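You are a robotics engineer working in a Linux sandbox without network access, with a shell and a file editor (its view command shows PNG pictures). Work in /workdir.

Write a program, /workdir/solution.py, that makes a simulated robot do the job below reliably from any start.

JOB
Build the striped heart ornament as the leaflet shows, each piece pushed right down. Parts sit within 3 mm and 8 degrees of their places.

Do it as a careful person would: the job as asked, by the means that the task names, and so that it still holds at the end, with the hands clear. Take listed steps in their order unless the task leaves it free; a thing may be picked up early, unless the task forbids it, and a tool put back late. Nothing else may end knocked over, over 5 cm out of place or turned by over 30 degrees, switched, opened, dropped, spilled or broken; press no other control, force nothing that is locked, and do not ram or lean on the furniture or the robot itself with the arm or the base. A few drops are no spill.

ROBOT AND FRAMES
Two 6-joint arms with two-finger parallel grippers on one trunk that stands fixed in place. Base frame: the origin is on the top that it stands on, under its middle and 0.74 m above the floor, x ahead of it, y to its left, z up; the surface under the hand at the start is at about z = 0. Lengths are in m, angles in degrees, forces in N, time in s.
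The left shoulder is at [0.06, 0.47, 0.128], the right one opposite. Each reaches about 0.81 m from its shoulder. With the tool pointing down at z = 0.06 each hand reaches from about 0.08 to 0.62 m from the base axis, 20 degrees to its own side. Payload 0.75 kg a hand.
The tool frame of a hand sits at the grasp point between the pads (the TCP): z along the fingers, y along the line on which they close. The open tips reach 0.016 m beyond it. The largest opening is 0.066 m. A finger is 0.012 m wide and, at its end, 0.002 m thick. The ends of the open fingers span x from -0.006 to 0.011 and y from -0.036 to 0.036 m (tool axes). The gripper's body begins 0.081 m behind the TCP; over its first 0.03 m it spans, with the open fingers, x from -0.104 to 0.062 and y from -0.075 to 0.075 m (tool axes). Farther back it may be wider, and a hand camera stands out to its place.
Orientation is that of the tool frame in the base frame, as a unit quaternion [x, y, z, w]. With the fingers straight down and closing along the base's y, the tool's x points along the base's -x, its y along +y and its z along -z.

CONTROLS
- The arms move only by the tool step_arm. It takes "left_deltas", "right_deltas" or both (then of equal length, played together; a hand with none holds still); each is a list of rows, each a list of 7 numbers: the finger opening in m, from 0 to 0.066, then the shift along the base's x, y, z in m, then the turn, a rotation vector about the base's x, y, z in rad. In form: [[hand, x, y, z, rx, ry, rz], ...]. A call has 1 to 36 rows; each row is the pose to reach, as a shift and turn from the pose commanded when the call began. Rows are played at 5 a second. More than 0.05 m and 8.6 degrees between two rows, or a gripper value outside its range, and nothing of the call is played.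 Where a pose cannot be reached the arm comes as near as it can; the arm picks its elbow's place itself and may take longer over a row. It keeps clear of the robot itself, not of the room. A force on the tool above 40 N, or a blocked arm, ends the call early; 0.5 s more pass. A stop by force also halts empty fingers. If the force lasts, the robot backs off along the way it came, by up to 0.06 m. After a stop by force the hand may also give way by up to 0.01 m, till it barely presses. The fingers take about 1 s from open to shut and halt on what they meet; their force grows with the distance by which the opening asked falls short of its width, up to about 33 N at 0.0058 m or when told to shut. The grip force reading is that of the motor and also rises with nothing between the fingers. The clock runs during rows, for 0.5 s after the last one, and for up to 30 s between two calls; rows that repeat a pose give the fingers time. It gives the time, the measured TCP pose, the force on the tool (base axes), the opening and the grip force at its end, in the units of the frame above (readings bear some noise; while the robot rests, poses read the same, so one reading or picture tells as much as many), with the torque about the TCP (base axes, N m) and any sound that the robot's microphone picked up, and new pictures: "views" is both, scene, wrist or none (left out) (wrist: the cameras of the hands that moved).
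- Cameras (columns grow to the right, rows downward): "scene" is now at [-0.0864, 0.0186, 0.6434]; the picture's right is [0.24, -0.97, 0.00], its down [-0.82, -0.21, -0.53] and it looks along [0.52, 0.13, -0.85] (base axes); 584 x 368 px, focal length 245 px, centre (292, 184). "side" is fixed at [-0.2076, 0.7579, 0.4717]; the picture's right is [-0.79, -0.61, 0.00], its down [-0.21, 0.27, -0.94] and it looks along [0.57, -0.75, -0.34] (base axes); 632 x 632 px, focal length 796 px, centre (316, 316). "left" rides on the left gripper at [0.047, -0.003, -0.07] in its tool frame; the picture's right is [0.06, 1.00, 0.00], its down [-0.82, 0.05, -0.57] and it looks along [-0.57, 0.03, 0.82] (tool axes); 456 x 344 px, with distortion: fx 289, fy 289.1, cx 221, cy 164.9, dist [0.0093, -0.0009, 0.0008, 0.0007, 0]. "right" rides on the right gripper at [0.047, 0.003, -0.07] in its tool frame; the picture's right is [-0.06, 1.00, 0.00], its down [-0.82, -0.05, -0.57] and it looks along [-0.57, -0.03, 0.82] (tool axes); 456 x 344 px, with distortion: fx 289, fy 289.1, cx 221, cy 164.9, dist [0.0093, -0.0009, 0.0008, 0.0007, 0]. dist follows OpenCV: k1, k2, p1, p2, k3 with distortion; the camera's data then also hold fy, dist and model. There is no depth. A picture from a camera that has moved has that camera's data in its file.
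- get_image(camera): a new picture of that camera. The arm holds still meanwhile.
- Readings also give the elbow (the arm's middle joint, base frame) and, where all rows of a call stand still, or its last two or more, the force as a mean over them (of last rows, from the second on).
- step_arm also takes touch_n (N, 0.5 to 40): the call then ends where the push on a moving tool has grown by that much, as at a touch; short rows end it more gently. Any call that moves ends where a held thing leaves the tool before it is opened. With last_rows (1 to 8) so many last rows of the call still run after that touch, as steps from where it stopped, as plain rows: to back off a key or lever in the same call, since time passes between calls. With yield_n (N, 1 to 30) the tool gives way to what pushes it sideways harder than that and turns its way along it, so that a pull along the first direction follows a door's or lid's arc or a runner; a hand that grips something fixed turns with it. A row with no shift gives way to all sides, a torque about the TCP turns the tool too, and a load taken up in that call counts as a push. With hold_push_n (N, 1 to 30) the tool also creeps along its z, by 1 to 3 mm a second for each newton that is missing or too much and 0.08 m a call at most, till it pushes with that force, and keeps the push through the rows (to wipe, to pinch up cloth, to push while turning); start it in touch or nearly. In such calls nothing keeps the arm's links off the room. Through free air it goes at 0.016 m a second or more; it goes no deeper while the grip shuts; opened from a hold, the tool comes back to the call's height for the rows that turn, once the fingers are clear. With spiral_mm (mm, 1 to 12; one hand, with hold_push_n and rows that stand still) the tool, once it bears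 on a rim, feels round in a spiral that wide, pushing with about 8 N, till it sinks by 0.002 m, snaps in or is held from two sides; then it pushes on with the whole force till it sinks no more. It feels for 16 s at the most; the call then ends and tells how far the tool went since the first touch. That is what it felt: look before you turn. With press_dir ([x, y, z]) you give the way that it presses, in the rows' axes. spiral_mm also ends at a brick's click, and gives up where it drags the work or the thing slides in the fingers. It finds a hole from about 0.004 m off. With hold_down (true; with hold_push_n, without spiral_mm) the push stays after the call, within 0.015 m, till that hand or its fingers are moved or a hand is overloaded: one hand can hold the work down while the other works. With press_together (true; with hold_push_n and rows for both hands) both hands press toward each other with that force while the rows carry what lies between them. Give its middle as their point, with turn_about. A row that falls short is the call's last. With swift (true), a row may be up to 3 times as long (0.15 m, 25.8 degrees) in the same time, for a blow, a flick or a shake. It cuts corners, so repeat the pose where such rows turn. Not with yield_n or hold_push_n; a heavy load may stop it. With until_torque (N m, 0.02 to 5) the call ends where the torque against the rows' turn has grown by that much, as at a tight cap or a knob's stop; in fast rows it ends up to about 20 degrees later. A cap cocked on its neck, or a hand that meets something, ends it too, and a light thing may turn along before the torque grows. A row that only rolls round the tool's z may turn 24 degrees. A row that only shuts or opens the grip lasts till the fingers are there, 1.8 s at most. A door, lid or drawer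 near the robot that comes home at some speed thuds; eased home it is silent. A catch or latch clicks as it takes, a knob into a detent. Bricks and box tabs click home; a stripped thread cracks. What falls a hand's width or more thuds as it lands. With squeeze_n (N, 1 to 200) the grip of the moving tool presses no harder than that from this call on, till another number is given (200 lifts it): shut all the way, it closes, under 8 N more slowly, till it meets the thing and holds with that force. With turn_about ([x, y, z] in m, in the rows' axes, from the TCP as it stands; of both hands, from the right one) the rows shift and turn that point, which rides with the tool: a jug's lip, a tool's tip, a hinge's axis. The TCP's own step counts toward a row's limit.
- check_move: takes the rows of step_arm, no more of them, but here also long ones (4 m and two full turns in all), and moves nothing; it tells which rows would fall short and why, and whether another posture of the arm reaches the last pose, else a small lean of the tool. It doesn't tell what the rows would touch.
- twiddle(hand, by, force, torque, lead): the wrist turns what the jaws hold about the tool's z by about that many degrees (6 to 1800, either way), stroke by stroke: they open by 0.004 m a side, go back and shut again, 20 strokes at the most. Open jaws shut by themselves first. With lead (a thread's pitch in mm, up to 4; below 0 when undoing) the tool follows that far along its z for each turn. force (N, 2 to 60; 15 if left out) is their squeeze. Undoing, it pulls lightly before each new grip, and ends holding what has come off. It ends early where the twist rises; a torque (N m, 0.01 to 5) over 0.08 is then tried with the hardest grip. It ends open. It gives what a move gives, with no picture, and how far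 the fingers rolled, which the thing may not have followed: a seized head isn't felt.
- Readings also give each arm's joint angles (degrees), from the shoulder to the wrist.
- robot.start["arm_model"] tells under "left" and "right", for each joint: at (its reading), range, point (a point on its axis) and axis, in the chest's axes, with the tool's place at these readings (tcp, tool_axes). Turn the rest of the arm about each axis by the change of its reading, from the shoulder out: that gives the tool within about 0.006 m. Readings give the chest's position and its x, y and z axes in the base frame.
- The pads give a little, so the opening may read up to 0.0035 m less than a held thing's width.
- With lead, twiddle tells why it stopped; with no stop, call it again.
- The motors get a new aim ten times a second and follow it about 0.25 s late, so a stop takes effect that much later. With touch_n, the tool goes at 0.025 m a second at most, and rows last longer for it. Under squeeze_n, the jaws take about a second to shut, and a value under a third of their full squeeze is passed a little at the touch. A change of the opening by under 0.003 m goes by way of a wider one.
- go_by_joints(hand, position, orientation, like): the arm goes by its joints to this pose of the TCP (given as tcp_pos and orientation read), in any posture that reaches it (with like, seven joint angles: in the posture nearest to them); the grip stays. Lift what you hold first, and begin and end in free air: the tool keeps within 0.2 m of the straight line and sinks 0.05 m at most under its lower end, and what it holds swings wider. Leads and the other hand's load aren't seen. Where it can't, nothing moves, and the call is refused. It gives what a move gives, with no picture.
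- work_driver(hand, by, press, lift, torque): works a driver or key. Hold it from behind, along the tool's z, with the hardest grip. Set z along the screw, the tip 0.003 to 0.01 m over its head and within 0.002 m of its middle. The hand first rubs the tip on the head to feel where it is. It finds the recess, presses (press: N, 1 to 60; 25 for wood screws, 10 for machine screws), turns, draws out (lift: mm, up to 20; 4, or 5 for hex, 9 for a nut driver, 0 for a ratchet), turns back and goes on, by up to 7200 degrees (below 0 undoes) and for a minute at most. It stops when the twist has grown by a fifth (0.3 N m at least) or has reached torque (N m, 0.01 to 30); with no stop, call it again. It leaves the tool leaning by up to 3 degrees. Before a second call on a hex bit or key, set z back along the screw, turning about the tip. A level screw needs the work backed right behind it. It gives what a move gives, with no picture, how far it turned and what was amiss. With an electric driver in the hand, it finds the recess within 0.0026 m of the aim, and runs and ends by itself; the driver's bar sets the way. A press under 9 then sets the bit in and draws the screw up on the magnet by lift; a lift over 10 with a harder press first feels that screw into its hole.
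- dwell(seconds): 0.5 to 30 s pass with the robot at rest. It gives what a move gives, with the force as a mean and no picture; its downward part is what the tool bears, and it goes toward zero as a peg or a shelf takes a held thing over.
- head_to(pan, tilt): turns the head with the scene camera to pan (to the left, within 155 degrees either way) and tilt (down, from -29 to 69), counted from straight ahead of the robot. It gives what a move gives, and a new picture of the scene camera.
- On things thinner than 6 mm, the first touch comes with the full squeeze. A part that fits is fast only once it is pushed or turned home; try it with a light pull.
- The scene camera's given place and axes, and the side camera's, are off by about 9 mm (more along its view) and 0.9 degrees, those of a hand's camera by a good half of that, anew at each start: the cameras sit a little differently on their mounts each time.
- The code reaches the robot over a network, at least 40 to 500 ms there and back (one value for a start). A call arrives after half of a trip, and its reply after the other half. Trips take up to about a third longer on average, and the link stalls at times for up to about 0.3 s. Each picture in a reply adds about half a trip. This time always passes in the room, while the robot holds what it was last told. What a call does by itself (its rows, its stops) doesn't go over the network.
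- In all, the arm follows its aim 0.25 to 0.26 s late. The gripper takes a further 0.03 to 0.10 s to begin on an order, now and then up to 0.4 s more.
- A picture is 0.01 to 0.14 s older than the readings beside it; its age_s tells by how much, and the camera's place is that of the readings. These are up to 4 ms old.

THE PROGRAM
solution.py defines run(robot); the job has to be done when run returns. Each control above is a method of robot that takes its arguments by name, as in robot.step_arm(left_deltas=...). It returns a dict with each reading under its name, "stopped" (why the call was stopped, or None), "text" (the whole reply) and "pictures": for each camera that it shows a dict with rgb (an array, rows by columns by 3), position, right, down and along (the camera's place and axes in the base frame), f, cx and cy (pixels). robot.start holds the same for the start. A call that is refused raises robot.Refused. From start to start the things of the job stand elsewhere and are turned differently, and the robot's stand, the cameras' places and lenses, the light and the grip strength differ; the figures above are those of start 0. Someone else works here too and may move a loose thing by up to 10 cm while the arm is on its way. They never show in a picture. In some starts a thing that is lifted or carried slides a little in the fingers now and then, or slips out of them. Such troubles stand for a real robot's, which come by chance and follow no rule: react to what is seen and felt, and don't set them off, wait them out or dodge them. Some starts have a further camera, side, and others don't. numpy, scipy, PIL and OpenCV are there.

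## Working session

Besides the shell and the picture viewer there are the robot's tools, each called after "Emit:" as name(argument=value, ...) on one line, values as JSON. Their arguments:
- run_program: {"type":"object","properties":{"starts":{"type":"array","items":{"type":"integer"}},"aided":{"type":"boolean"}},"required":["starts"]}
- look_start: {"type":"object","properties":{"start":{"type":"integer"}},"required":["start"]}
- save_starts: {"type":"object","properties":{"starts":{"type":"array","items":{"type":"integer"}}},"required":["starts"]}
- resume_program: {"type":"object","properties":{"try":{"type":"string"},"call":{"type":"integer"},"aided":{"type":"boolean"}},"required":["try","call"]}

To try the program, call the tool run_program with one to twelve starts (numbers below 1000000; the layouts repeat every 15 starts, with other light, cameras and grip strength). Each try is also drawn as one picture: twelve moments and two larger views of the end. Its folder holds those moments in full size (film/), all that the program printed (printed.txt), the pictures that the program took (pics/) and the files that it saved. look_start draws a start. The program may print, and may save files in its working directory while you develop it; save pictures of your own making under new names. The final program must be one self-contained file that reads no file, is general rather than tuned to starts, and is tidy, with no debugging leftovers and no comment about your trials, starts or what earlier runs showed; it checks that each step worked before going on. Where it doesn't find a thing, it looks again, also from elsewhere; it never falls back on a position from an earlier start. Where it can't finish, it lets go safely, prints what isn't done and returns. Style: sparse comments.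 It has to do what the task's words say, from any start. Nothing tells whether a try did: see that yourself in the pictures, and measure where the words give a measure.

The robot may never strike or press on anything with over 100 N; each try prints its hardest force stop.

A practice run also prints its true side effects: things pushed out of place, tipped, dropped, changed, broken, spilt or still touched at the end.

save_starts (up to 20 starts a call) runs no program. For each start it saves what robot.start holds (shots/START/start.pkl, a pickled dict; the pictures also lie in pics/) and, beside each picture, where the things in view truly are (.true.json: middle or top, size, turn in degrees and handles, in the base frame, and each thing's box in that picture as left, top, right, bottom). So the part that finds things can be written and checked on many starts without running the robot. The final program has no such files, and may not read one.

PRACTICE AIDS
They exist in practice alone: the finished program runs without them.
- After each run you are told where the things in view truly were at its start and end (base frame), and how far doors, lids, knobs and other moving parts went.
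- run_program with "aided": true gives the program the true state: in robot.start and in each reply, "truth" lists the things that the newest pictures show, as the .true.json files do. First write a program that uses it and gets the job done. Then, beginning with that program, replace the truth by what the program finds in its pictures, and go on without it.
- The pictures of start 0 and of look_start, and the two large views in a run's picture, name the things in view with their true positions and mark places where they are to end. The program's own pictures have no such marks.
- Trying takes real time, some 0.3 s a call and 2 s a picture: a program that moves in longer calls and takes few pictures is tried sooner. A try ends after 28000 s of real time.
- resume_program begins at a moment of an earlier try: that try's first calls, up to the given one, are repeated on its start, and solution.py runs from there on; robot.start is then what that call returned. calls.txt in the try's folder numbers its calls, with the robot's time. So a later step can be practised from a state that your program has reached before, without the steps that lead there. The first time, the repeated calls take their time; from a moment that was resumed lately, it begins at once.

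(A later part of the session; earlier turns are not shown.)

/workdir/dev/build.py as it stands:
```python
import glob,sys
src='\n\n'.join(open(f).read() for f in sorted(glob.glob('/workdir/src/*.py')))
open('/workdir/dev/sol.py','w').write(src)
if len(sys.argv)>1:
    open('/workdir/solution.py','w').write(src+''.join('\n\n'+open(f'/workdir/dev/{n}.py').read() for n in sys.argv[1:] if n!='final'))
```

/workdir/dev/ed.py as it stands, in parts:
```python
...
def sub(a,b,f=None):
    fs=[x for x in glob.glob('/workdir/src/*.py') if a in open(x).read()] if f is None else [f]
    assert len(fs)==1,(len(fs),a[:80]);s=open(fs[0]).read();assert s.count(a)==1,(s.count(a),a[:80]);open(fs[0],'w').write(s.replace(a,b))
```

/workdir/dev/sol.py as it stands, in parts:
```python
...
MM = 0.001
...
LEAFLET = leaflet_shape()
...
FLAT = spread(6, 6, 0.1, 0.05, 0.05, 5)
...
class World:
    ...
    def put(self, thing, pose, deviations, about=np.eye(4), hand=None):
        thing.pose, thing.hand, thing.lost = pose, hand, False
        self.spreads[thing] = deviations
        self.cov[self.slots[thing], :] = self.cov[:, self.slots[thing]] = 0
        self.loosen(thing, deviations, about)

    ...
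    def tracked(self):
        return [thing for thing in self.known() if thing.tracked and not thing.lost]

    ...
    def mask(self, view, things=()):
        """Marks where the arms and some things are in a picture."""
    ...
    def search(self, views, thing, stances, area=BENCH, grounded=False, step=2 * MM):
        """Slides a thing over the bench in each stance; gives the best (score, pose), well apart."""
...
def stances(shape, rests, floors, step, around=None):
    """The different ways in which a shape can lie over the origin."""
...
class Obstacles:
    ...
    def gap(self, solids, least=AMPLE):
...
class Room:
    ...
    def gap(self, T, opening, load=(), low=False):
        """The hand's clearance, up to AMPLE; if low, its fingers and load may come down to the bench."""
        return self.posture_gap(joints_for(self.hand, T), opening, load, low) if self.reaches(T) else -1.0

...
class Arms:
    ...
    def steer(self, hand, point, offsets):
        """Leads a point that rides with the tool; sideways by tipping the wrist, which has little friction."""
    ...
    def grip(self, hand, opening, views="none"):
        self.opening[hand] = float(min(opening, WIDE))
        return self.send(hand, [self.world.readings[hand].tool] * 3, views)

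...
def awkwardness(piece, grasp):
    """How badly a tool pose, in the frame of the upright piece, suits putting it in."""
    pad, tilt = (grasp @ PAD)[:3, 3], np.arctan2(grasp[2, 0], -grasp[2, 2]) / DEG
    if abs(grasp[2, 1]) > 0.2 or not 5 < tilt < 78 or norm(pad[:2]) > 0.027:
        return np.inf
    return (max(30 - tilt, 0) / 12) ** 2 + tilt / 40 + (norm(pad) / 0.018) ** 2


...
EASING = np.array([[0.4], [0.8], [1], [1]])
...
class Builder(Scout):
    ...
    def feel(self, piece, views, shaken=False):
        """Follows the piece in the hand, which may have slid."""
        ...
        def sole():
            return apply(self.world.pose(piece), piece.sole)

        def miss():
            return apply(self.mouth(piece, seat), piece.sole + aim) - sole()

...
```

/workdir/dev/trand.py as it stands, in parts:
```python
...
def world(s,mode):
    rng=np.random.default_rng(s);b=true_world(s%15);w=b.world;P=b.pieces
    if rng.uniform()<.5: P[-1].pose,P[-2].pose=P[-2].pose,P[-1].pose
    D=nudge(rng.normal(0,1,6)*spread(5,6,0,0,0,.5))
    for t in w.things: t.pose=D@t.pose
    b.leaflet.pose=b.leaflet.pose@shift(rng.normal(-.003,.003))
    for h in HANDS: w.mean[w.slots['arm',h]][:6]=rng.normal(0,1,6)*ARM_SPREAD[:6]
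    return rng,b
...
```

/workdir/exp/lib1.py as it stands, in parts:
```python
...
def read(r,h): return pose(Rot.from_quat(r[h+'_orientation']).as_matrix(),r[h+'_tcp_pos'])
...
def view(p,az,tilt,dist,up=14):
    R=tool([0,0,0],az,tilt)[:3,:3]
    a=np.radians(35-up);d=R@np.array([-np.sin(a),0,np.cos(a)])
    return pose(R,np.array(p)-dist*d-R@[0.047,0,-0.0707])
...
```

```bash
cd /workdir && cat src/c_vision.py src/e_room.py; awk 'length>120{print FILENAME": "FNR": "length}' src/*.py; python3 -m pyflakes dev/sol.py; python3 - <<'E'
import ast,re,collections
s=open('/workdir/dev/sol.py').read();t=ast.parse(s)
names=set()
for n in ast.walk(t):
    if isinstance(n,(ast.FunctionDef,ast.ClassDef)): names.add(n.name)
    if isinstance(n,ast.Attribute) and isinstance(n.ctx,ast.Store): names.add(n.attr)
for n in t.body:
    if isinstance(n,ast.Assign):
        for x in ast.walk(n.targets[0]):
            if isinstance(x,ast.Name): names.add(x.id)
loads=collections.Counter([n.id for n in ast.walk(t) if isinstance(n,ast.Name) and isinstance(n.ctx,ast.Load)]+[n.attr for n in ast.walk(t) if isinstance(n,ast.Attribute) and isinstance(n.ctx,ast.Load)])
print('unused',[n for n in names if not loads[n]])
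for f in ast.walk(t):
    if isinstance(f,ast.FunctionDef):
        st={n.id for n in ast.walk(f) if isinstance(n,ast.Name) and isinstance(n.ctx,ast.Store)}|{a.arg for a in f.args.args}
        ld={n.id for n in ast.walk(f) if isinstance(n,ast.Name) and isinstance(n.ctx,ast.Load)}
        if st-ld-{'_','self'}: print(f.name,st-ld)
E
```

```text
# ---------------------------------------------------------------- pictures

# log(red / green) and log(blue / green) against the bench's wood, in the light and in the shade
PAINTS = {"purple": ((0.11, 0.8), (0.16, 0.6)), "blue": ((-0.38, 0.61), (-0.29, 0.5)),
          "pink": ((0.12, 0.36), (0.22, 0.28)), "red": ((0.87, 0.44), (0.65, 0.38)),
          "teal": ((-0.9, 0.33), (-0.65, 0.28)), "grey": ((-0.2, 0.3), (-0.13, 0.21)),
          "wood": ((-0.06, 0.08), (0.07, -0.09))}

Outline = namedtuple("Outline", "points pixels normals rim kind stretch sliver")


def sample(image, pixels, method=cv2.INTER_LINEAR):
    pixels = pixels.astype(np.float32)
    return cv2.remap(image, pixels[..., 0], pixels[..., 1], method, borderMode=cv2.BORDER_REPLICATE)


def nearness(steps, reach):
    return np.exp(-0.5 * (steps / reach) ** 2) * (np.abs(steps) <= reach)


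def neighbours(line):
    """How far inward and outward of each point the next parallel edge of an outline lies."""
    normals, pixels = line.normals.astype(np.float32), line.pixels.astype(np.float32)
    across, along = (axes @ pixels.T for axes in (normals, normals[:, ::-1] * np.float32([1, -1])))
    across, along = (places - places.diagonal()[:, None] for places in (across, along))
    beside = (np.abs(along) < 5) & (np.abs(normals @ normals.T) > 0.8)
    return (across.min(1, keepdims=True, where=beside & (across < -2), initial=-np.inf),
            across.max(1, keepdims=True, where=beside & (across > 2), initial=np.inf))


class View:
    """A picture, with the readings of both arms at that moment."""

    def __init__(self, camera, picture, readings):
        self.camera, self.readings = camera, readings
        self.rgb = np.asarray(picture["rgb"])
        self.size = np.array(self.rgb.shape[1::-1])
        self.read = read_camera(picture)
        self.focal = np.array([picture["f"], picture.get("fy", picture["f"])])
        self.middle = np.array([picture["cx"], picture["cy"]])
        self.lens = picture.get("dist", np.zeros(5))
        self.covered = np.zeros(self.rgb.shape[:2], np.uint8)
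        self.heeded = 1 - self.covered
        self.maps = {}

    def project(self, points):
        x, y = (points[:, :2] / np.maximum(points[:, 2:], 2 * MM)).T
        k1, k2, p1, p2, k3 = self.lens
        r = x * x + y * y
        radial = r * (k1 + r * (k2 + r * k3))
        bend = np.stack([x * radial + 2 * p1 * x * y + p2 * (r + 2 * x * x),
                         y * radial + 2 * p2 * x * y + p1 * (r + 2 * y * y)], 1)
        return (np.stack([x, y], 1) + bend * (r < 2.5)[:, None]) * self.focal + self.middle

    def shows(self, pixels, border=3):
        inside = ((pixels > border) & (pixels < self.size - 1 - border)).all(-1)
        x, y = np.moveaxis(np.clip(pixels, 0, self.size - 1).astype(int), -1, 0)
        return inside & (self.covered[y, x] == 0)

    def cover(self, solids, margin):
        mask = np.zeros_like(self.covered)
        for solid, T in solids:
            corners = apply(T, solid.corners)
            corners = corners[corners[:, 2] > 2 * MM]
            if len(corners) > 2:
                cv2.fillConvexPoly(mask, cv2.convexHull(self.project(corners).round().astype(np.int32)), 1)
        mask[[0, -1]] = mask[:, [0, -1]] = 1
        self.covered = cv2.dilate(mask, np.ones((2 * margin + 1,) * 2, np.uint8))

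    def heed_changes(self, earlier, also):
        """Leaves out of account what looks as in an earlier view from the same place, but for a marked part."""
        ratio = cv2.blur(np.log((self.smoothed() + 30) / (earlier.smoothed() + 30)), (3, 3))
        self.heeded = cv2.dilate(also | (np.abs(ratio - np.median(ratio)).max(2) > 0.06), np.ones((5, 5), np.uint8))

    def smoothed(self):
        return cv2.GaussianBlur(self.rgb.astype(np.float32), (0, 0), 0.7)

    @cached_property
    def channels(self):
        return self.smoothed() @ np.float32([[0.33, 0.33, 0.33], [1, -1, 0], [0.5, 0.5, -1]]).T

    @cached_property
    def tones(self):
        r, g, b = np.moveaxis(np.log(self.smoothed() + 8), 2, 0)
        tones = np.dstack([r - g, b - g, (r + g + b) / 3])
        wood = tones[(r - b > 0.25) & (g - b > 0.15) & (r - g < 0.45)]
        return tones - (np.median(wood, 0) if len(wood) > 0.02 * r.size else np.float32([0.2, -0.32, 4.76]))

    @cached_property
    def light(self):
        return self.tones[..., 2].copy()

    def paint_distance(self, colour):
        lit, shaded = PAINTS[colour]
        u, v = self.tones[..., 0] - lit[0], self.tones[..., 1] - lit[1]
        du, dv = shaded[0] - lit[0], shaded[1] - lit[1]
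        t = np.clip((u * du + v * dv) / (du * du + dv * dv), 0, 1)
        return np.hypot(u - t * du, v - t * dv)

    @cached_property
    def nearest_paints(self):
        return np.sort([self.paint_distance(colour) for colour in PAINTS], 0)[:2].copy()

    def likeness(self, colour):
        """How much each pixel looks like the colour, from 0 to 1."""
        if colour not in self.maps:
            if colour in PAINTS:
                own, (nearest, second) = self.paint_distance(colour), self.nearest_paints
                value = sigmoid((np.minimum(np.where(own > nearest, nearest, second), 0.35) - own) / 0.03)
            elif colour == "black":
                value = sigmoid((-0.5 - self.light) / 0.1)
            elif colour == "stone":
                value = self.likeness("grey") * sigmoid((self.light + 0.8) / 0.1)
            else:
                value = self.likeness("stone") * (0.4 + 0.6 * sigmoid((self.light - 0.15) / 0.06))
            self.maps[colour] = value.astype(np.float32)
        return self.maps[colour]

    @cached_property
    def ridges(self):
        """Edge strength from 0 to 255 for eight directions of the edge's normal."""
        gx, gy = (cv2.Sobel(self.channels, -1, *d) / 8 for d in ((1, 0), (0, 1)))
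        across = [norm(gx * np.cos(a) + gy * np.sin(a), axis=2) for a in np.arange(8) * np.pi / 8]
        strength = np.array([np.maximum(across[k] - across[k - 4], 0) for k in range(8)], np.float32)
        return (255 * strength / (strength + 5)).astype(np.uint8)

    def hints(self, colour):
        """Over 0.5 where the middle of a thing may be: near its colour or, for bare wood, near edges."""
        if colour:
            return cv2.dilate(cv2.blur(self.likeness(colour), (3, 3)), np.ones((11, 11)))
        return cv2.dilate(self.ridges.max(0), np.ones((31, 31))) / np.float32(255)

    def outline(self, shape, T, screens=(), backdrops=(), clip=True):
        """A shape's edge points, less those behind a screen or before a backdrop; all in the camera's frame."""
        table, eye = shape.table, inv(T)[:3, 3]
        sight = eye - table[:, :3]
        sight *= self.focal[0] / (sight * sight).sum(1, keepdims=True)
        facing = np.einsum("nk,nfk->fn", sight, table[:, 6:12].reshape(-1, 2, 3))
        widths, sharp, kind = facing * table[:, 15:17].T, table[:, 17] > 0, table[:, 18]
        rim = facing.prod(0) < 0
        shown = rim | sharp & (widths.min(0) > 3)
        far = shown & (kind == BORE)
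        if far.any():
            exits = table[far, :2] - 2 * table[far, 2:3] * sight[far, :2] / sight[far, 2:]
            shown[far] = (exits @ shape.passage.planes[:, :2].T + shape.passage.planes[:, 3]).max(1) < -norm(eye) / 80
        index = np.flatnonzero(shown)
        points = apply(T, table[index, :3])
        keep = points[:, 2] > 0.02
        if clip:
            keep &= self.shows(self.project(points))
        index, points = index[keep], points[keep]
        rays, keep = unit(points), np.ones(len(index), bool)
        hiding = [(solid, T, -0.2 * MM, 0) for solid in shape.solids if len(shape.solids) > 1]
        hiding += [(*part, 0.7 * MM, 6 * MM) for part in screens] + [(*part, MM, -1) for part in backdrops]
        for solid, U, margin, short in hiding:
            centre = apply(U, solid.centre)
            near = keep & (centre @ centre - (rays @ centre) ** 2 < (solid.radius + MM) ** 2)
            near &= (kind[index] != BORE) | (U is not T)
            if near.any():
                V = inv(U)
                keep[near] = ~solid.blocks(V[:3, 3], apply(V, points[near] - short * rays[near]), margin)
        index = index[keep]
        worn = shape.rounding * MM * (sharp & (kind == BODY)) * 2 * np.abs(unit(facing.T).prod(1))
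        points = apply(T, table[index, :3] - worn[index, None] * table[index, 12:15])
        pixels = self.project(points)
        along, out = (self.project(points + 1e-4 * table[index, k:k + 3] @ T[:3, :3].T) - pixels for k in (3, 12))
        normals = unit(along[:, ::-1] * [1, -1])
        normals *= np.where((normals * out).sum(1) < 0, -1, 1)[:, None]
        sliver = widths.max(0) * (sharp & (widths.max(0) <= 3))
        return Outline(points, pixels, normals, rim[index], kind[index], shape.stretch[index], sliver[index])

    def across(self, image, line, steps, method=cv2.INTER_LINEAR):
        pixels = line.pixels[:, None] + steps[:, None] * line.normals[:, None]
        aside = line.normals[:, None, ::-1] * [1, -1]
        return sum(sample(image, pixels + k * aside, method) for k in (-1, 0, 1)) / 3

    def colour_steps(self, line, colour, reach):
        """How far along each normal the colour ends, and whether it does."""
        depth = 5
        steps = np.arange(-int(reach.max()) - depth, int(reach.max()) + depth + 1.0)
        total = self.across(self.likeness(colour), line, steps).cumsum(1)
        drop = (2 * total[:, depth:-depth] - total[:, :-2 * depth] - total[:, 2 * depth:]) / depth
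        steps = steps[depth:-depth] + 0.5
        drop *= nearness(steps, reach + 1)
        moves = steps[drop.argmax(1)]
        seen = self.shows(line.pixels + moves[:, None] * line.normals)
        return moves, (drop.max(1) > 0.25) & line.rim & (line.kind == BODY) & seen

    def edge_steps(self, line, colour, reach):
        """How far along each normal the nearest fitting edge lies, and whether there is one."""
        steps = np.arange(-int(2 * np.max(reach)) - 4, int(2 * np.max(reach)) + 5) / 2
        profile = self.across(self.channels, line, steps, cv2.INTER_CUBIC)
        change = profile[:, 4:-2] - profile[:, 2:-4]
        slope = norm(change, axis=2)
        before, here, after = slope[:, :-2], slope[:, 1:-1], slope[:, 2:]
        fitting = np.ones(here.shape)
        if colour:
            like = self.across(self.likeness(colour), line, steps)
            inside, outside = like[:, :-8], like[:, 8:]
            fitting = 0.25 + np.where(line.rim[:, None], np.maximum(inside - outside, 0), inside * outside)
        if colour == "white":
            fitting[~line.rim] = 1
        fitting[line.kind == TRIM] = 1
        fitting[line.kind == HOLE] = change[line.kind == HOLE, 1:-1, 0] < 0
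        fitting[line.kind == BORE] = change[line.kind == BORE, 1:-1, 0] > 0
        steps = steps[4:-4]
        peaks = (here > before) & (here >= after) & (here > 2.5)
        if np.max(reach) > 2:
            inward, outward = neighbours(line)
            peaks &= (steps > np.minimum(inward / 2, -2)) & (steps < np.maximum(outward / 2, 2))
        merit = peaks * here * fitting * nearness(steps, reach)
        best = np.arange(len(merit)), merit.argmax(1)
        bend = np.minimum(before[best] - 2 * here[best] + after[best], -1e-6)
        found = merit[best] > 0
        bloom = 0.12 * line.rim * bool(colour)
        return (steps[best[1]] + 0.25 * (before[best] - after[best]) / bend + bloom) * found, found

    def confirms(self, line, colour):
        """The share of an outline that lies on fitting edges: in all, and in its worst direction."""
        moves, found = self.edge_steps(line, colour, 2)
        found &= np.abs(moves) < 1 + 0.15 * MM * self.focal[0] / line.points[:, 2]
        found &= sample(self.heeded, line.pixels[None])[0] > 0
        if colour in PAINTS:
            like = self.across(self.likeness(colour), line, np.array([-4.0, -2, 2, 4]))
            painted = (like[:, :3].max(1) > 0.3) & ~(line.rim & (like[:, 2:].min(1) > 0.6))
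            found &= painted | (line.kind != BODY)
        whole, part = (normals.T @ normals for normals in (line.normals, line.normals[found]))
        ratio = np.linalg.solve(whole + 4 * np.eye(2), part + 4 * found.mean() * np.eye(2))
        return found.mean(), np.linalg.eigvals(ratio).real.min()

    def agreement(self, line, colour, shifts):
        """For each of some shifts of an outline: the shares of it that agree and that are in view."""
        def at(pixels):
            x, y = (np.clip(pixels[..., k] + 0.5, 0, self.size[k] - 1).astype(int) for k in (0, 1))
            return y * self.size[0] + x

        def contrast(image, which):
            step = 1.5 * line.normals[which]
            return image.take(at(pixels[:, which] - step)) - image.take(at(pixels[:, which] + step))

        moved = line.points + shifts[:, None]
        pixels = line.pixels + self.focal * (moved[..., :2] / moved[..., 2:] - line.points[:, :2] / line.points[:, 2:])
        places = at(pixels)
        direction = np.round(np.arctan2(line.normals[:, 1], line.normals[:, 0]) * 8 / np.pi).astype(int) % 8
        merit = self.ridges.take(direction * self.covered.size + places) / np.float32(255)
        rim, hole = line.rim & (line.kind == BODY), line.kind == HOLE
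        if colour:
            merit[:, rim] = 0.4 * merit[:, rim] + 0.6 * contrast(self.likeness(colour), rim)
        merit[:, hole] = 0.4 * merit[:, hole] + 0.6 * np.clip(1.5 * contrast(self.light, hole), -1, 1)
        weights = np.where(rim | hole, 1, 0.4)
        seen = (self.covered.take(places) == 0) * weights / max(weights.sum(), 1)
        return np.array([(seen * merit * self.heeded.take(places)).sum(1), seen.sum(1)])
# ---------------------------------------------------------------- free room and routes

WIDE = 0.066
AMPLE = 0.025
CHANCE = np.random.default_rng(0)
PARKED = {hand: shift(0.27, 0.5 * SIDE[hand], 0.27) @ turn("z", 30 * SIDE[hand]) @ turn("y", 180) for hand in HANDS}
TRUNK = [Solid(oval(58, 58, 0, 12), oval(58, 58, 90, 12)),
         Solid(oval(28, 28, 80, 8), oval(28, 28, 650, 8) - [100, 0, 0]),
         *[Solid(*[oval(r, r, z, 12) + [60, y, 0] for r, z in ((105, 0), (75, 160))]) for y in (-470, 470)]]
FLOOR = Solid(box((-500, 1000), (-1000, 1000), (-100, 9)))
UNSEEN = Solid(box([0], (-250, 250), (-100, 175)), box((270, 1000), (-460, 460), (-100, 175)))
OUTSKIRTS = [Solid(box(xs, side * np.array(ys), (-100, top))) for side in (1, -1)
             for xs, ys, top in (((-500, 1000), (360, 1000), 55), ((540, 1000), (480, 1000), 260),
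                                 ((-500, 1000), (645, 1000), 1000))]


class Obstacles:
    def __init__(self, solids):
        self.planes = [solid.planes @ inv(T) for solid, T in solids]
        self.stack = np.concatenate(self.planes)
        self.starts = np.cumsum([0] + [len(planes) for planes in self.planes[:-1]])

    def gap(self, solids, least=AMPLE):
        for solid, T in solids:
            stack = self.stack @ T
            apart = np.maximum.reduceat((solid.corners @ stack[:, :3].T).min(0) + stack[:, 3], self.starts)
            for k in np.flatnonzero(apart < least):
                planes = self.planes[k] @ T
                least = min(least, (solid.skin @ planes[:, :3].T + planes[:, 3]).max(1).min())
        return least


class Room:
    """The room in which one hand may move."""

    def __init__(self, world, hand, without=(), planned=(), other_parked=False):
        self.hand, self.zeros = hand, world.mean[world.slots["arm", hand]][:6] / DEG
        other = OTHER[hand]
        tool = PARKED[other] if other_parked else world.tool(other)
        solids = [(solid, np.eye(4)) for solid in TRUNK] + list(planned)
        solids += hand_solids(tool, world.readings[other].opening) + limb_solids(other, joints_for(other, tool))
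        for thing in world.known():
            if thing.hand != hand and thing not in without and thing.shape is not BOARD:
                solids += thing.shape.at(world.pose(thing))
        self.things = Obstacles(solids)
        self.ground = Obstacles([(solid, np.eye(4)) for solid in OUTSKIRTS + [FLOOR if world.surveyed else UNSEEN]])

    def reaches(self, T, margin=0):
        q = joints_for(self.hand, T)
        return min(joint_margin(q), joint_margin(q - self.zeros)) > margin

    def gap(self, T, opening, load=(), low=False):
        """The hand's clearance, up to AMPLE; if low, its fingers and load may come down to the bench."""
        return self.posture_gap(joints_for(self.hand, T), opening, load, low) if self.reaches(T) else -1.0

    def posture_gap(self, q, opening, load=(), low=False):
        T = tool_at(self.hand, q)
        upper_arm, forearm = limb_solids(self.hand, q)
        parts = [(solid, T @ U) for solid, U in load] + hand_solids(T, opening) + [forearm]
        return self.things.gap(parts, self.ground.gap(parts[len(load) + 2 if low else 0:] + [upper_arm]))

    def route(self, start, goal, opening, load=(), widening=0.1, wanted=AMPLE):
        """The postures of the shortest way found between two tool poses that widens from its ends, or None."""
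        ends = [joints_for(self.hand, T) for T in (start, goal)]
        tight = [(self.posture_gap(q, opening, load) - 2 * MM, T) for q, T in zip(ends, (start, goal))]

        def clear(q):
            T = tool_at(self.hand, q)
            need = min([wanted] + [gap + max(widening, -10 * gap) * distance(T, end) for gap, end in tight])
            return self.posture_gap(q, opening, load) >= need

        def length(a, b):
            return norm((a - b) * [1, 1, 1, 0.4, 0.5, 0.25])

        stops = [start, goal, PARKED[self.hand]] + [tool_at(self.hand, q) for q in np.linspace(*ends, 5)[1:-1]]
        vias = [shift(z=z) @ T for T in stops for z in (0.04, 0.09, 0.15, 0.22)] + [T @ shift(z=-0.07) for T in stops]
        vias += [shift(*CHANCE.uniform([-0.15, -0.2, 0], [0.15, 0.2, 0.25])) @ T for T in stops * 10]
        nodes = ends + list(filter(clear, [joints_for(self.hand, T) for T in vias if self.reaches(T, 5)]))
        queue, reached = [(0, 0, (0, 0))], set()
        while queue:
            _, way, path = heapq.heappop(queue)
            a, b = nodes[path[-2]], nodes[path[-1]]
            if path[-1] in reached or not all(map(clear, np.linspace(a, b, int(length(a, b) / 2) + 2)[1:-1])):
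                continue
            if path[-1] == 1:
                return [nodes[k] for k in path[1:]]
            reached.add(path[-1])
            for k, q in enumerate(nodes):
                further = way + length(b, q) + 5
                heapq.heappush(queue, (further + length(q, ends[1]), further, path + (k,)))
        return None


def viewpoints(mount, point, reach):
    """Tool poses that show a point just beyond the fingertips."""
    sight = unit(np.array([0, -0.2, 1]))
    back = inv(shift(*apply(mount, reach * sight)))
    return [shift(*point) @ turn("z", azimuth) @ turn("y", 180 + tilt) @ back
            for azimuth in range(0, 360, 15) for tilt in (-15, 0, 20, 40, 55, 65)]
src/d_world.py: 161: 121
src/g_pieces.py: 156: 122
src/h_scout.py: 99: 121
src/h_scout.py: 177: 122
src/h_scout.py: 232: 121
src/i_job.py: 169: 121
unused ['run']
awkwardness {'piece'}
python3.13: No module named pyflakes
```

```bash
cd /workdir/dev && cat ed.py && python3 - <<'E'
from ed import sub
sub('''        moves, found = (view.colour_steps if colour and span.max() > 6 else view.edge_steps)(line, colour, span[:, None])
''','''        seek = view.colour_steps if colour and span.max() > 6 else view.edge_steps
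        moves, found = seek(line, colour, span[:, None])
''')
sub('''            free = all(min(map(others.gap, way)) > min(others.gap(way[0]), 0) - 2 * MM for others in (things, self.bench))
''','''            free = all(min(map(gap, way)) > min(gap(way[0]), 0) - 2 * MM for gap in (things.gap, self.bench.gap))
''')
sub('''        return (gap([piece, piece.support, self.holder, self.board]) > -5 * MM) * (0.85 + 0.15 * (gap([piece]) < 6 * MM))
''','''        if gap([piece, piece.support, self.holder, self.board]) <= -5 * MM:
            return 0
        return 1 if gap([piece]) < 6 * MM else 0.85
''')
sub('''        world.put(self.leaflet, world.search(scene, self.leaflet, stances(LEAFLET, LEAFLET.rests, [0], 4, 0))[0][1], FLAT)
''','''        _, pose = world.search(scene, self.leaflet, stances(LEAFLET, LEAFLET.rests, [0], 4, 0))[0]
        world.put(self.leaflet, pose, FLAT)
''')
sub('''        self.first_scene, self.footprints = scene[0], {thing: world.mask(scene[0], [thing]) for thing in world.tracked()}
''','''        self.first_scene = scene[0]
        self.footprints = {thing: world.mask(scene[0], [thing]) for thing in world.tracked()}
''')
sub('''            self.feel(piece, self.arms.steer(piece.hand, sole(), EASING * np.r_[miss()[:2], min(miss()[2] + height, 0)]))
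''','''            step = np.r_[miss()[:2], min(miss()[2] + height, 0)]
            self.feel(piece, self.arms.steer(piece.hand, sole(), EASING * step))
''')
sub('def awkwardness(piece, grasp):','def awkwardness(grasp):')
sub('awkwardness(self.piece, grip.pose)','awkwardness(grip.pose)')
sub('''            except Setback:
                setbacks, troubled = setbacks + 1, True
''','''            except Exception as reason:
                print("Setback:", reason)
                setbacks, troubled = setbacks + 1, True
''')
E
grep -n "awkwardness" *.py | grep -v sol.py; cd .. && python3 dev/build.py log && awk 'length>120' src/*.py | wc -l; python3 -c "import solution"
```

```text
import glob
def sub(a,b,f=None):
    fs=[x for x in glob.glob('/workdir/src/*.py') if a in open(x).read()] if f is None else [f]
    assert len(fs)==1,(len(fs),a[:80]);s=open(fs[0]).read();assert s.count(a)==1,(s.count(a),a[:80]);open(fs[0],'w').write(s.replace(a,b))
0
```

Emit:
run_program(starts=[116,117,118,119,120,121,122,1030])

```text
start 116: the program ran to its end; ended at 860 s after 373 calls; force stops 0; side effects: none; picture: runs/032_start116/film.png
truly, at the start (base frame, m): square dowel middle [0.255, 0.18, 0.09], turned -90.0 degrees; wooden spool middle [0.423, 0.122, 0.026], turned 53.0 degrees; purple heart slat middle [0.239, -0.188, 0.021], turned 40.0 degrees; blue heart slat middle [0.438, 0.306, 0.021], turned 89.0 degrees; white heart slat middle [0.464, -0.252, 0.021], turned -98.0 degrees; teal heart slat middle [0.236, 0.349, 0.021], turned 172.0 degrees; pink heart slat middle [0.432, -0.061, 0.027], turned -92.0 degrees; red heart lobe middle [0.236, 0.276, 0.029], turned 152.0 degrees; red heart lobe middle [0.181, 0.13, 0.026], turned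 172.0 degrees; cast oval base middle [0.31, 0.035, 0.025], turned -90.0 degrees; heart project board middle [0.35, 0.035, 0.015], turned -90.0 degrees; striped ornament leaflet middle [0.596, 0.035, 0.133], turned -90.0 degrees; tea towel middle [0.357, -0.45, 0.021], its own corners [[0.47, -0.361, 0.014], [0.467, -0.447, 0.01], [0.261, -0.543, 0.001], [0.388, -0.409, 0.046]], 21% lying open
truly, at the end (base frame, m): square dowel middle [0.31, 0.035, 0.1], turned 0.0 degrees; wooden spool middle [0.31, 0.035, 0.058], turned 112.0 degrees; purple heart slat middle [0.311, 0.035, 0.086], turned -90.0 degrees; blue heart slat middle [0.311, 0.035, 0.109], turned -90.0 degrees; white heart slat middle [0.311, 0.035, 0.132], turned 90.0 degrees; teal heart slat middle [0.31, 0.035, 0.155], turned -89.0 degrees; pink heart slat middle [0.31, 0.035, 0.184], turned -91.0 degrees; red heart lobe middle [0.311, 0.078, 0.21], turned -90.0 degrees; red heart lobe middle [0.31, -0.007, 0.21], turned 89.0 degrees; tea towel middle [0.357, -0.45, 0.021], its own corners [[0.47, -0.361, 0.014], [0.467, -0.447, 0.01], [0.261, -0.543, 0.001], [0.388, -0.409, 0.046]], 21% lying open; blue sock middle [0.349, 0.495, 0.004], its own corners (two of the hem, then the upper outer ends) [[0.208, 0.532, 0.005], [0.341, 0.429, 0.005], [0.501, 0.502, 0.006], [0.474, 0.552, 0.007]], the middle of its top edge [0.321, 0.5, 0.001], 100% lying open; blue sock middle [0.349, 0.59, 0.004], its own corners (two of the hem, then the upper outer ends) [[0.208, 0.627, 0.005], [0.341, 0.524, 0.005], [0.501, 0.597, 0.006], [0.474, 0.647, 0.007]], the middle of its top edge [0.321, 0.595, 0.001], 100% lying open; art brush middle [0.633, 0.584, 0.126], turned -152.0 degrees; art brush middle [0.632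, 0.602, 0.126], turned 160.0 degrees; art brush middle [0.643, 0.576, 0.125], turned -155.0 degrees; art brush middle [0.639, 0.611, 0.126], turned 128.0 degrees
Setback: the blue slat is not where it was

start 117: the program ran to its end; ended at 1141 s after 460 calls; force stops 0; side effects: none; picture: runs/032_start117/film.png
truly, at the start (base frame, m): square dowel middle [0.255, 0.18, 0.09], turned -90.0 degrees; wooden spool middle [0.212, -0.152, 0.026], turned -109.0 degrees; purple heart slat middle [0.17, 0.052, 0.011], turned -59.0 degrees; blue heart slat middle [0.334, 0.211, 0.021], turned -118.0 degrees; white heart slat middle [0.209, -0.257, 0.021], turned -106.0 degrees; teal heart slat middle [0.446, 0.156, 0.021], turned -109.0 degrees; pink heart slat middle [0.37, -0.205, 0.027], turned -93.0 degrees; red heart lobe middle [0.103, 0.033, 0.02], turned -1.0 degrees; red heart lobe middle [0.494, -0.238, 0.029], turned -2.0 degrees; cast oval base middle [0.31, 0.035, 0.025], turned -90.0 degrees; heart project board middle [0.35, 0.035, 0.015], turned -90.0 degrees; tea towel middle [0.357, -0.45, 0.021], its own corners [[0.47, -0.361, 0.014], [0.467, -0.447, 0.01], [0.261, -0.543, 0.001], [0.388, -0.409, 0.046]], 21% lying open; striped ornament leaflet middle [0.596, 0.035, 0.133], turned -90.0 degrees; thread spool middle [0.66, -0.515, 0.022], turned 90.0 degrees
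truly, at the end (base frame, m): square dowel middle [0.31, 0.035, 0.1], turned 0.0 degrees; wooden spool middle [0.31, 0.035, 0.058], turned -141.0 degrees; purple heart slat middle [0.309, 0.036, 0.086], turned -90.0 degrees; blue heart slat middle [0.309, 0.036, 0.109], turned -90.0 degrees; white heart slat middle [0.309, 0.035, 0.132], turned 90.0 degrees; teal heart slat middle [0.309, 0.036, 0.155], turned 90.0 degrees; pink heart slat middle [0.309, 0.035, 0.184], turned 90.0 degrees; red heart lobe middle [0.309, 0.077, 0.21], turned 90.0 degrees; red heart lobe middle [0.309, -0.007, 0.21], turned 90.0 degrees; tea towel middle [0.357, -0.45, 0.021], its own corners [[0.47, -0.361, 0.014], [0.467, -0.447, 0.01], [0.261, -0.543, 0.001], [0.388, -0.409, 0.046]], 21% lying open; blue sock middle [0.349, 0.495, 0.004], its own corners (two of the hem, then the upper outer ends) [[0.208, 0.532, 0.005], [0.341, 0.429, 0.005], [0.501, 0.502, 0.006], [0.474, 0.552, 0.007]], the middle of its top edge [0.321, 0.5, 0.001], 100% lying open; blue sock middle [0.349, 0.59, 0.004], its own corners (two of the hem, then the upper outer ends) [[0.208, 0.627, 0.005], [0.341, 0.524, 0.005], [0.501, 0.597, 0.006], [0.474, 0.647, 0.007]], the middle of its top edge [0.321, 0.595, 0.001], 100% lying open; art brush middle [0.633, 0.584, 0.126], turned -152.0 degrees; art brush middle [0.632, 0.602, 0.126], turned 160.0 degrees; art brush middle [0.643, 0.576, 0.125], turned -155.0 degrees; art brush middle [0.639, 0.611, 0.126], turned 128.0 degrees

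start 118: the program ran to its end; ended at 1152 s after 420 calls; force stops 0; side effects: none; picture: runs/032_start118/film.png
truly, at the start (base frame, m): square dowel middle [0.255, 0.18, 0.09], turned -90.0 degrees; wooden spool middle [0.437, 0.087, 0.026], turned 26.0 degrees; purple heart slat middle [0.274, -0.285, 0.021], turned -4.0 degrees; blue heart slat middle [0.233, 0.374, 0.021], turned 34.0 degrees; white heart slat middle [0.44, -0.2, 0.021], turned -87.0 degrees; teal heart slat middle [0.425, 0.288, 0.021], turned -98.0 degrees; pink heart slat middle [0.37, -0.205, 0.027], turned -93.0 degrees; red heart lobe middle [0.481, 0.316, 0.029], turned -93.0 degrees; red heart lobe middle [0.309, 0.192, 0.029], turned 125.0 degrees; cast oval base middle [0.31, 0.035, 0.025], turned -90.0 degrees; heart project board middle [0.35, 0.035, 0.015], turned -90.0 degrees; striped ornament leaflet middle [0.596, 0.035, 0.133], turned -90.0 degrees; tea towel middle [0.357, -0.45, 0.021], its own corners [[0.47, -0.361, 0.014], [0.467, -0.447, 0.01], [0.261, -0.543, 0.001], [0.388, -0.409, 0.046]], 21% lying open
truly, at the end (base frame, m): square dowel middle [0.31, 0.036, 0.1], turned 0.0 degrees; wooden spool middle [0.31, 0.035, 0.058], turned -66.0 degrees; purple heart slat middle [0.31, 0.036, 0.086], turned 89.0 degrees; blue heart slat middle [0.31, 0.036, 0.109], turned 89.0 degrees; white heart slat middle [0.31, 0.036, 0.132], turned 89.0 degrees; teal heart slat middle [0.31, 0.036, 0.155], turned 89.0 degrees; pink heart slat middle [0.309, 0.036, 0.184], turned 89.0 degrees; red heart lobe middle [0.31, 0.078, 0.21], turned -91.0 degrees; red heart lobe middle [0.308, -0.007, 0.21], turned 89.0 degrees; tea towel middle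 [0.357, -0.45, 0.021], its own corners [[0.47, -0.361, 0.014], [0.467, -0.447, 0.01], [0.261, -0.543, 0.001], [0.388, -0.409, 0.046]], 21% lying open; blue sock middle [0.349, 0.495, 0.004], its own corners (two of the hem, then the upper outer ends) [[0.208, 0.532, 0.005], [0.341, 0.429, 0.005], [0.501, 0.502, 0.006], [0.474, 0.552, 0.007]], the middle of its top edge [0.321, 0.5, 0.001], 100% lying open; blue sock middle [0.349, 0.59, 0.004], its own corners (two of the hem, then the upper outer ends) [[0.208, 0.627, 0.005], [0.341, 0.524, 0.005], [0.501, 0.597, 0.006], [0.474, 0.647, 0.007]], the middle of its top edge [0.321, 0.595, 0.001], 100% lying open; art brush middle [0.633, 0.584, 0.126], turned -152.0 degrees; art brush middle [0.632, 0.602, 0.126], turned 160.0 degrees; art brush middle [0.643, 0.576, 0.125], turned -155.0 degrees; art brush middle [0.639, 0.611, 0.126], turned 128.0 degrees
Setback: the purple slat is not where it was

start 119: the program ran to its end; ended at 1080 s after 392 calls; force stops 0; side effects: none; picture: runs/032_start119/film.png
truly, at the start (base frame, m): square dowel middle [0.255, 0.18, 0.09], turned -90.0 degrees; wooden spool middle [0.316, -0.274, 0.026], turned -113.0 degrees; purple heart slat middle [0.248, -0.226, 0.021], turned -116.0 degrees; blue heart slat middle [0.411, 0.269, 0.021], turned -74.0 degrees; white heart slat middle [0.461, -0.177, 0.021], turned -96.0 degrees; teal heart slat middle [0.208, 0.325, 0.021], turned 59.0 degrees; pink heart slat middle [0.28, -0.104, 0.027], turned -9.0 degrees; red heart lobe middle [0.207, 0.147, 0.029], turned -179.0 degrees; red heart lobe middle [0.451, 0.057, 0.029], turned -101.0 degrees; cast oval base middle [0.31, 0.035, 0.025], turned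 -90.0 degrees; heart project board middle [0.35, 0.035, 0.015], turned -90.0 degrees; striped ornament leaflet middle [0.596, 0.035, 0.133], turned -90.0 degrees; tea towel middle [0.357, -0.45, 0.021], its own corners [[0.47, -0.361, 0.014], [0.467, -0.447, 0.01], [0.261, -0.543, 0.001], [0.388, -0.409, 0.046]], 21% lying open; blue sock middle [0.349, 0.495, 0.004], its own corners (two of the hem, then the upper outer ends) [[0.208, 0.532, 0.005], [0.341, 0.429, 0.005], [0.501, 0.502, 0.006], [0.474, 0.552, 0.007]], the middle of its top edge [0.321, 0.5, 0.001], 100% lying open
truly, at the end (base frame, m): square dowel middle [0.31, 0.035, 0.1], turned 90.0 degrees; wooden spool middle [0.31, 0.035, 0.058], turned -68.0 degrees; purple heart slat middle [0.31, 0.035, 0.086], turned 90.0 degrees; blue heart slat middle [0.31, 0.035, 0.109], turned 90.0 degrees; white heart slat middle [0.31, 0.035, 0.132], turned -90.0 degrees; teal heart slat middle [0.31, 0.035, 0.155], turned -90.0 degrees; pink heart slat middle [0.31, 0.034, 0.184], turned 90.0 degrees; red heart lobe middle [0.31, 0.077, 0.21], turned 89.0 degrees; red heart lobe middle [0.309, -0.008, 0.21], turned -90.0 degrees; tea towel middle [0.357, -0.45, 0.021], its own corners [[0.47, -0.361, 0.014], [0.467, -0.447, 0.01], [0.261, -0.543, 0.001], [0.388, -0.409, 0.046]], 21% lying open; blue sock middle [0.349, 0.495, 0.004], its own corners (two of the hem, then the upper outer ends) [[0.208, 0.532, 0.005], [0.341, 0.429, 0.005], [0.501, 0.502, 0.006], [0.474, 0.552, 0.007]], the middle of its top edge [0.321, 0.5, 0.001], 100% lying open; blue sock middle [0.349, 0.59, 0.004], its own corners (two of the hem, then the upper outer ends) [[0.208, 0.627, 0.005], [0.341, 0.524, 0.005], [0.501, 0.597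, 0.006], [0.474, 0.647, 0.007]], the middle of its top edge [0.321, 0.595, 0.001], 100% lying open; art brush middle [0.633, 0.584, 0.126], turned -152.0 degrees; art brush middle [0.632, 0.602, 0.126], turned 160.0 degrees; art brush middle [0.643, 0.576, 0.125], turned -155.0 degrees; art brush middle [0.639, 0.611, 0.126], turned 128.0 degrees

start 120: the program ran to its end; ended at 1033 s after 427 calls; force stops 0; side effects: none; picture: runs/032_start120/film.png
truly, at the start (base frame, m): square dowel middle [0.255, 0.18, 0.09], turned -90.0 degrees; wooden spool middle [0.085, -0.046, 0.017], turned 167.0 degrees; purple heart slat middle [0.427, -0.118, 0.021], turned 86.0 degrees; blue heart slat middle [0.446, 0.345, 0.021], turned -147.0 degrees; white heart slat middle [0.561, -0.259, 0.012], turned 152.0 degrees; teal heart slat middle [0.188, 0.229, 0.018], turned -75.0 degrees; pink heart slat middle [0.228, -0.293, 0.027], turned -15.0 degrees; red heart lobe middle [0.31, 0.256, 0.029], turned 155.0 degrees; red heart lobe middle [0.203, 0.062, 0.029], turned 61.0 degrees; cast oval base middle [0.31, 0.035, 0.025], turned -90.0 degrees; heart project board middle [0.35, 0.035, 0.015], turned -90.0 degrees; striped ornament leaflet middle [0.596, 0.035, 0.133], turned -90.0 degrees; tea towel middle [0.357, -0.45, 0.021], its own corners [[0.471, -0.361, 0.014], [0.468, -0.447, 0.01], [0.261, -0.543, 0.001], [0.388, -0.409, 0.046]], 21% lying open
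truly, at the end (base frame, m): square dowel middle [0.31, 0.035, 0.1], turned 0.0 degrees; wooden spool middle [0.31, 0.035, 0.058], turned -120.0 degrees; purple heart slat middle [0.31, 0.036, 0.086], turned 90.0 degrees; blue heart slat middle [0.31, 0.036, 0.109], turned -90.0 degrees; white heart slat middle [0.31, 0.036, 0.132], turned 90.0 degrees; teal heart slat middle [0.31, 0.035, 0.155], turned 90.0 degrees; pink heart slat middle [0.31, 0.035, 0.184], turned 90.0 degrees; red heart lobe middle [0.31, 0.077, 0.21], turned -89.0 degrees; red heart lobe middle [0.31, -0.007, 0.21], turned -90.0 degrees; tea towel middle [0.357, -0.45, 0.021], its own corners [[0.471, -0.361, 0.014], [0.468, -0.447, 0.01], [0.261, -0.543, 0.001], [0.388, -0.409, 0.046]], 21% lying open; blue sock middle [0.349, 0.495, 0.004], its own corners (two of the hem, then the upper outer ends) [[0.208, 0.533, 0.005], [0.341, 0.43, 0.005], [0.501, 0.502, 0.006], [0.474, 0.552, 0.007]], the middle of its top edge [0.32, 0.5, 0.001], 100% lying open; blue sock middle [0.349, 0.59, 0.004], its own corners (two of the hem, then the upper outer ends) [[0.208, 0.628, 0.005], [0.341, 0.525, 0.005], [0.501, 0.597, 0.006], [0.474, 0.647, 0.007]], the middle of its top edge [0.32, 0.595, 0.001], 100% lying open; art brush middle [0.632, 0.584, 0.126], turned -152.0 degrees; art brush middle [0.632, 0.602, 0.126], turned 160.0 degrees; art brush middle [0.643, 0.577, 0.125], turned -155.0 degrees; art brush middle [0.639, 0.611, 0.126], turned 128.0 degrees

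start 121: the program ran to its end; ended at 1035 s after 408 calls; force stops 0; side effects: none; picture: runs/032_start121/film.png
truly, at the start (base frame, m): square dowel middle [0.255, 0.18, 0.09], turned -90.0 degrees; wooden spool middle [0.294, -0.135, 0.026], turned -70.0 degrees; purple heart slat middle [0.277, -0.303, 0.021], turned -167.0 degrees; blue heart slat middle [0.377, 0.303, 0.021], turned -89.0 degrees; white heart slat middle [0.44, -0.2, 0.021], turned -87.0 degrees; teal heart slat middle [0.216, 0.285, 0.021], turned 113.0 degrees; pink heart slat middle [0.37, -0.259, 0.027], turned -101.0 degrees; red heart lobe middle [0.447, 0.263, 0.029], turned 127.0 degrees; red heart lobe middle [0.431, 0.019, 0.029], turned 125.0 degrees; cast oval base middle [0.31, 0.035, 0.025], turned -90.0 degrees; heart project board middle [0.35, 0.035, 0.015], turned -90.0 degrees; striped ornament leaflet middle [0.596, 0.035, 0.133], turned -90.0 degrees; tea towel middle [0.357, -0.45, 0.021], its own corners [[0.47, -0.361, 0.014], [0.467, -0.447, 0.01], [0.261, -0.543, 0.001], [0.388, -0.409, 0.046]], 21% lying open
truly, at the end (base frame, m): square dowel middle [0.31, 0.035, 0.1], turned 90.0 degrees; wooden spool middle [0.31, 0.035, 0.058], turned -44.0 degrees; purple heart slat middle [0.31, 0.035, 0.086], turned -90.0 degrees; blue heart slat middle [0.31, 0.035, 0.109], turned -90.0 degrees; white heart slat middle [0.31, 0.035, 0.132], turned -90.0 degrees; teal heart slat middle [0.31, 0.034, 0.155], turned -90.0 degrees; pink heart slat middle [0.309, 0.035, 0.184], turned 90.0 degrees; red heart lobe middle [0.309, -0.008, 0.21], turned 90.0 degrees; red heart lobe middle [0.309, 0.077, 0.21], turned 90.0 degrees; blue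 sock middle [0.349, 0.495, 0.004], its own corners (two of the hem, then the upper outer ends) [[0.208, 0.532, 0.005], [0.341, 0.429, 0.005], [0.501, 0.502, 0.006], [0.474, 0.552, 0.007]], the middle of its top edge [0.321, 0.5, 0.001], 100% lying open; tea towel middle [0.357, -0.45, 0.021], its own corners [[0.47, -0.361, 0.014], [0.467, -0.447, 0.01], [0.261, -0.543, 0.001], [0.388, -0.409, 0.046]], 21% lying open; blue sock middle [0.349, 0.59, 0.004], its own corners (two of the hem, then the upper outer ends) [[0.208, 0.627, 0.005], [0.341, 0.524, 0.005], [0.501, 0.597, 0.006], [0.474, 0.647, 0.007]], the middle of its top edge [0.321, 0.595, 0.001], 100% lying open; art brush middle [0.633, 0.584, 0.126], turned -152.0 degrees; art brush middle [0.632, 0.602, 0.126], turned 160.0 degrees; art brush middle [0.643, 0.576, 0.125], turned -155.0 degrees; tall glass middle [0.652, 0.594, 0.075], turned 110.0 degrees

start 122: the program ran to its end; ended at 901 s after 363 calls; force stops 0; side effects: none; picture: runs/032_start122/film.png
truly, at the start (base frame, m): square dowel middle [0.255, 0.18, 0.09], turned -90.0 degrees; wooden spool middle [0.317, -0.082, 0.026], turned 166.0 degrees; purple heart slat middle [0.237, -0.103, 0.021], turned -83.0 degrees; blue heart slat middle [0.287, 0.277, 0.021], turned -92.0 degrees; white heart slat middle [0.432, -0.137, 0.021], turned 92.0 degrees; teal heart slat middle [0.44, 0.255, 0.021], turned -88.0 degrees; pink heart slat middle [0.37, -0.205, 0.027], turned -93.0 degrees; red heart lobe middle [0.085, 0.189, 0.02], turned 38.0 degrees; red heart lobe middle [0.206, -0.255, 0.029], turned -61.0 degrees; cast oval base middle [0.31, 0.035, 0.025], turned -90.0 degrees; heart project board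 middle [0.35, 0.035, 0.015], turned -90.0 degrees; striped ornament leaflet middle [0.596, 0.035, 0.133], turned -90.0 degrees; tea towel middle [0.357, -0.45, 0.021], its own corners [[0.471, -0.361, 0.014], [0.468, -0.447, 0.01], [0.261, -0.543, 0.001], [0.388, -0.409, 0.046]], 21% lying open
truly, at the end (base frame, m): square dowel middle [0.31, 0.035, 0.1], turned 0.0 degrees; wooden spool middle [0.31, 0.035, 0.058], turned 118.0 degrees; purple heart slat middle [0.31, 0.036, 0.086], turned -90.0 degrees; blue heart slat middle [0.31, 0.036, 0.109], turned 90.0 degrees; white heart slat middle [0.31, 0.036, 0.132], turned 90.0 degrees; teal heart slat middle [0.31, 0.036, 0.155], turned 89.0 degrees; pink heart slat middle [0.31, 0.036, 0.184], turned 90.0 degrees; red heart lobe middle [0.31, -0.007, 0.21], turned 90.0 degrees; red heart lobe middle [0.31, 0.078, 0.21], turned 90.0 degrees; tea towel middle [0.357, -0.45, 0.021], its own corners [[0.471, -0.361, 0.014], [0.468, -0.447, 0.01], [0.261, -0.543, 0.001], [0.388, -0.409, 0.046]], 21% lying open; blue sock middle [0.349, 0.495, 0.004], its own corners (two of the hem, then the upper outer ends) [[0.208, 0.533, 0.005], [0.341, 0.43, 0.005], [0.501, 0.502, 0.006], [0.474, 0.552, 0.007]], the middle of its top edge [0.32, 0.5, 0.001], 100% lying open; blue sock middle [0.349, 0.59, 0.004], its own corners (two of the hem, then the upper outer ends) [[0.208, 0.628, 0.005], [0.341, 0.525, 0.005], [0.501, 0.597, 0.006], [0.474, 0.647, 0.007]], the middle of its top edge [0.32, 0.595, 0.001], 100% lying open; art brush middle [0.632, 0.584, 0.126], turned -152.0 degrees; art brush middle [0.632, 0.602, 0.126], turned 160.0 degrees; art brush middle [0.643, 0.577, 0.125], turned -155.0 degrees; art brush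 middle [0.639, 0.611, 0.126], turned 128.0 degrees

start 1030: the program ran to its end; ended at 1076 s after 405 calls; force stops 0; side effects: none; picture: runs/032_start1030/film.png
truly, at the start (base frame, m): square dowel middle [0.255, 0.08, 0.09], turned -90.0 degrees; wooden spool middle [0.36, -0.208, 0.026], turned 60.0 degrees; purple heart slat middle [0.462, -0.286, 0.021], turned 80.0 degrees; blue heart slat middle [0.217, 0.153, 0.021], turned 37.0 degrees; white heart slat middle [0.167, -0.125, 0.011], turned -93.0 degrees; teal heart slat middle [0.448, 0.207, 0.021], turned 86.0 degrees; pink heart slat middle [0.332, -0.285, 0.027], turned -21.0 degrees; red heart lobe middle [0.298, 0.267, 0.029], turned -119.0 degrees; red heart lobe middle [0.446, -0.072, 0.029], turned -90.0 degrees; cast oval base middle [0.31, -0.065, 0.025], turned -90.0 degrees; heart project board middle [0.35, -0.065, 0.015], turned -90.0 degrees; striped ornament leaflet middle [0.596, -0.065, 0.133], turned -90.0 degrees; tea towel middle [0.357, -0.55, 0.021], its own corners [[0.47, -0.461, 0.014], [0.467, -0.547, 0.01], [0.261, -0.643, 0.001], [0.388, -0.509, 0.046]], 21% lying open
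truly, at the end (base frame, m): square dowel middle [0.31, -0.064, 0.1], turned 179.0 degrees; wooden spool middle [0.31, -0.065, 0.058], turned 64.0 degrees; purple heart slat middle [0.31, -0.064, 0.086], turned 89.0 degrees; blue heart slat middle [0.31, -0.064, 0.109], turned 89.0 degrees; white heart slat middle [0.31, -0.064, 0.132], turned 89.0 degrees; teal heart slat middle [0.31, -0.064, 0.155], turned -91.0 degrees; pink heart slat middle [0.31, -0.063, 0.184], turned 90.0 degrees; red heart lobe middle [0.311, -0.021, 0.21], turned 89.0 degrees; red heart lobe middle [0.309, -0.105, 0.21], turned -90.0 degrees; tea towel middle [0.357, -0.55, 0.021], its own corners [[0.47, -0.461, 0.014], [0.467, -0.547, 0.01], [0.261, -0.643, 0.001], [0.388, -0.509, 0.046]], 21% lying open; blue sock middle [0.349, 0.49, 0.004], its own corners (two of the hem, then the upper outer ends) [[0.208, 0.527, 0.005], [0.341, 0.424, 0.005], [0.501, 0.497, 0.006], [0.474, 0.547, 0.007]], the middle of its top edge [0.321, 0.495, 0.001], 100% lying open; blue sock middle [0.349, 0.395, 0.004], its own corners (two of the hem, then the upper outer ends) [[0.208, 0.432, 0.005], [0.341, 0.329, 0.005], [0.501, 0.402, 0.006], [0.474, 0.452, 0.007]], the middle of its top edge [0.321, 0.4, 0.001], 100% lying open; art brush middle [0.632, 0.502, 0.126], turned 160.0 degrees; art brush middle [0.633, 0.484, 0.126], turned -152.0 degrees; art brush middle [0.639, 0.511, 0.126], turned 128.0 degrees; art brush middle [0.643, 0.476, 0.125], turned -155.0 degrees
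Setback: the purple slat is not where it was
```

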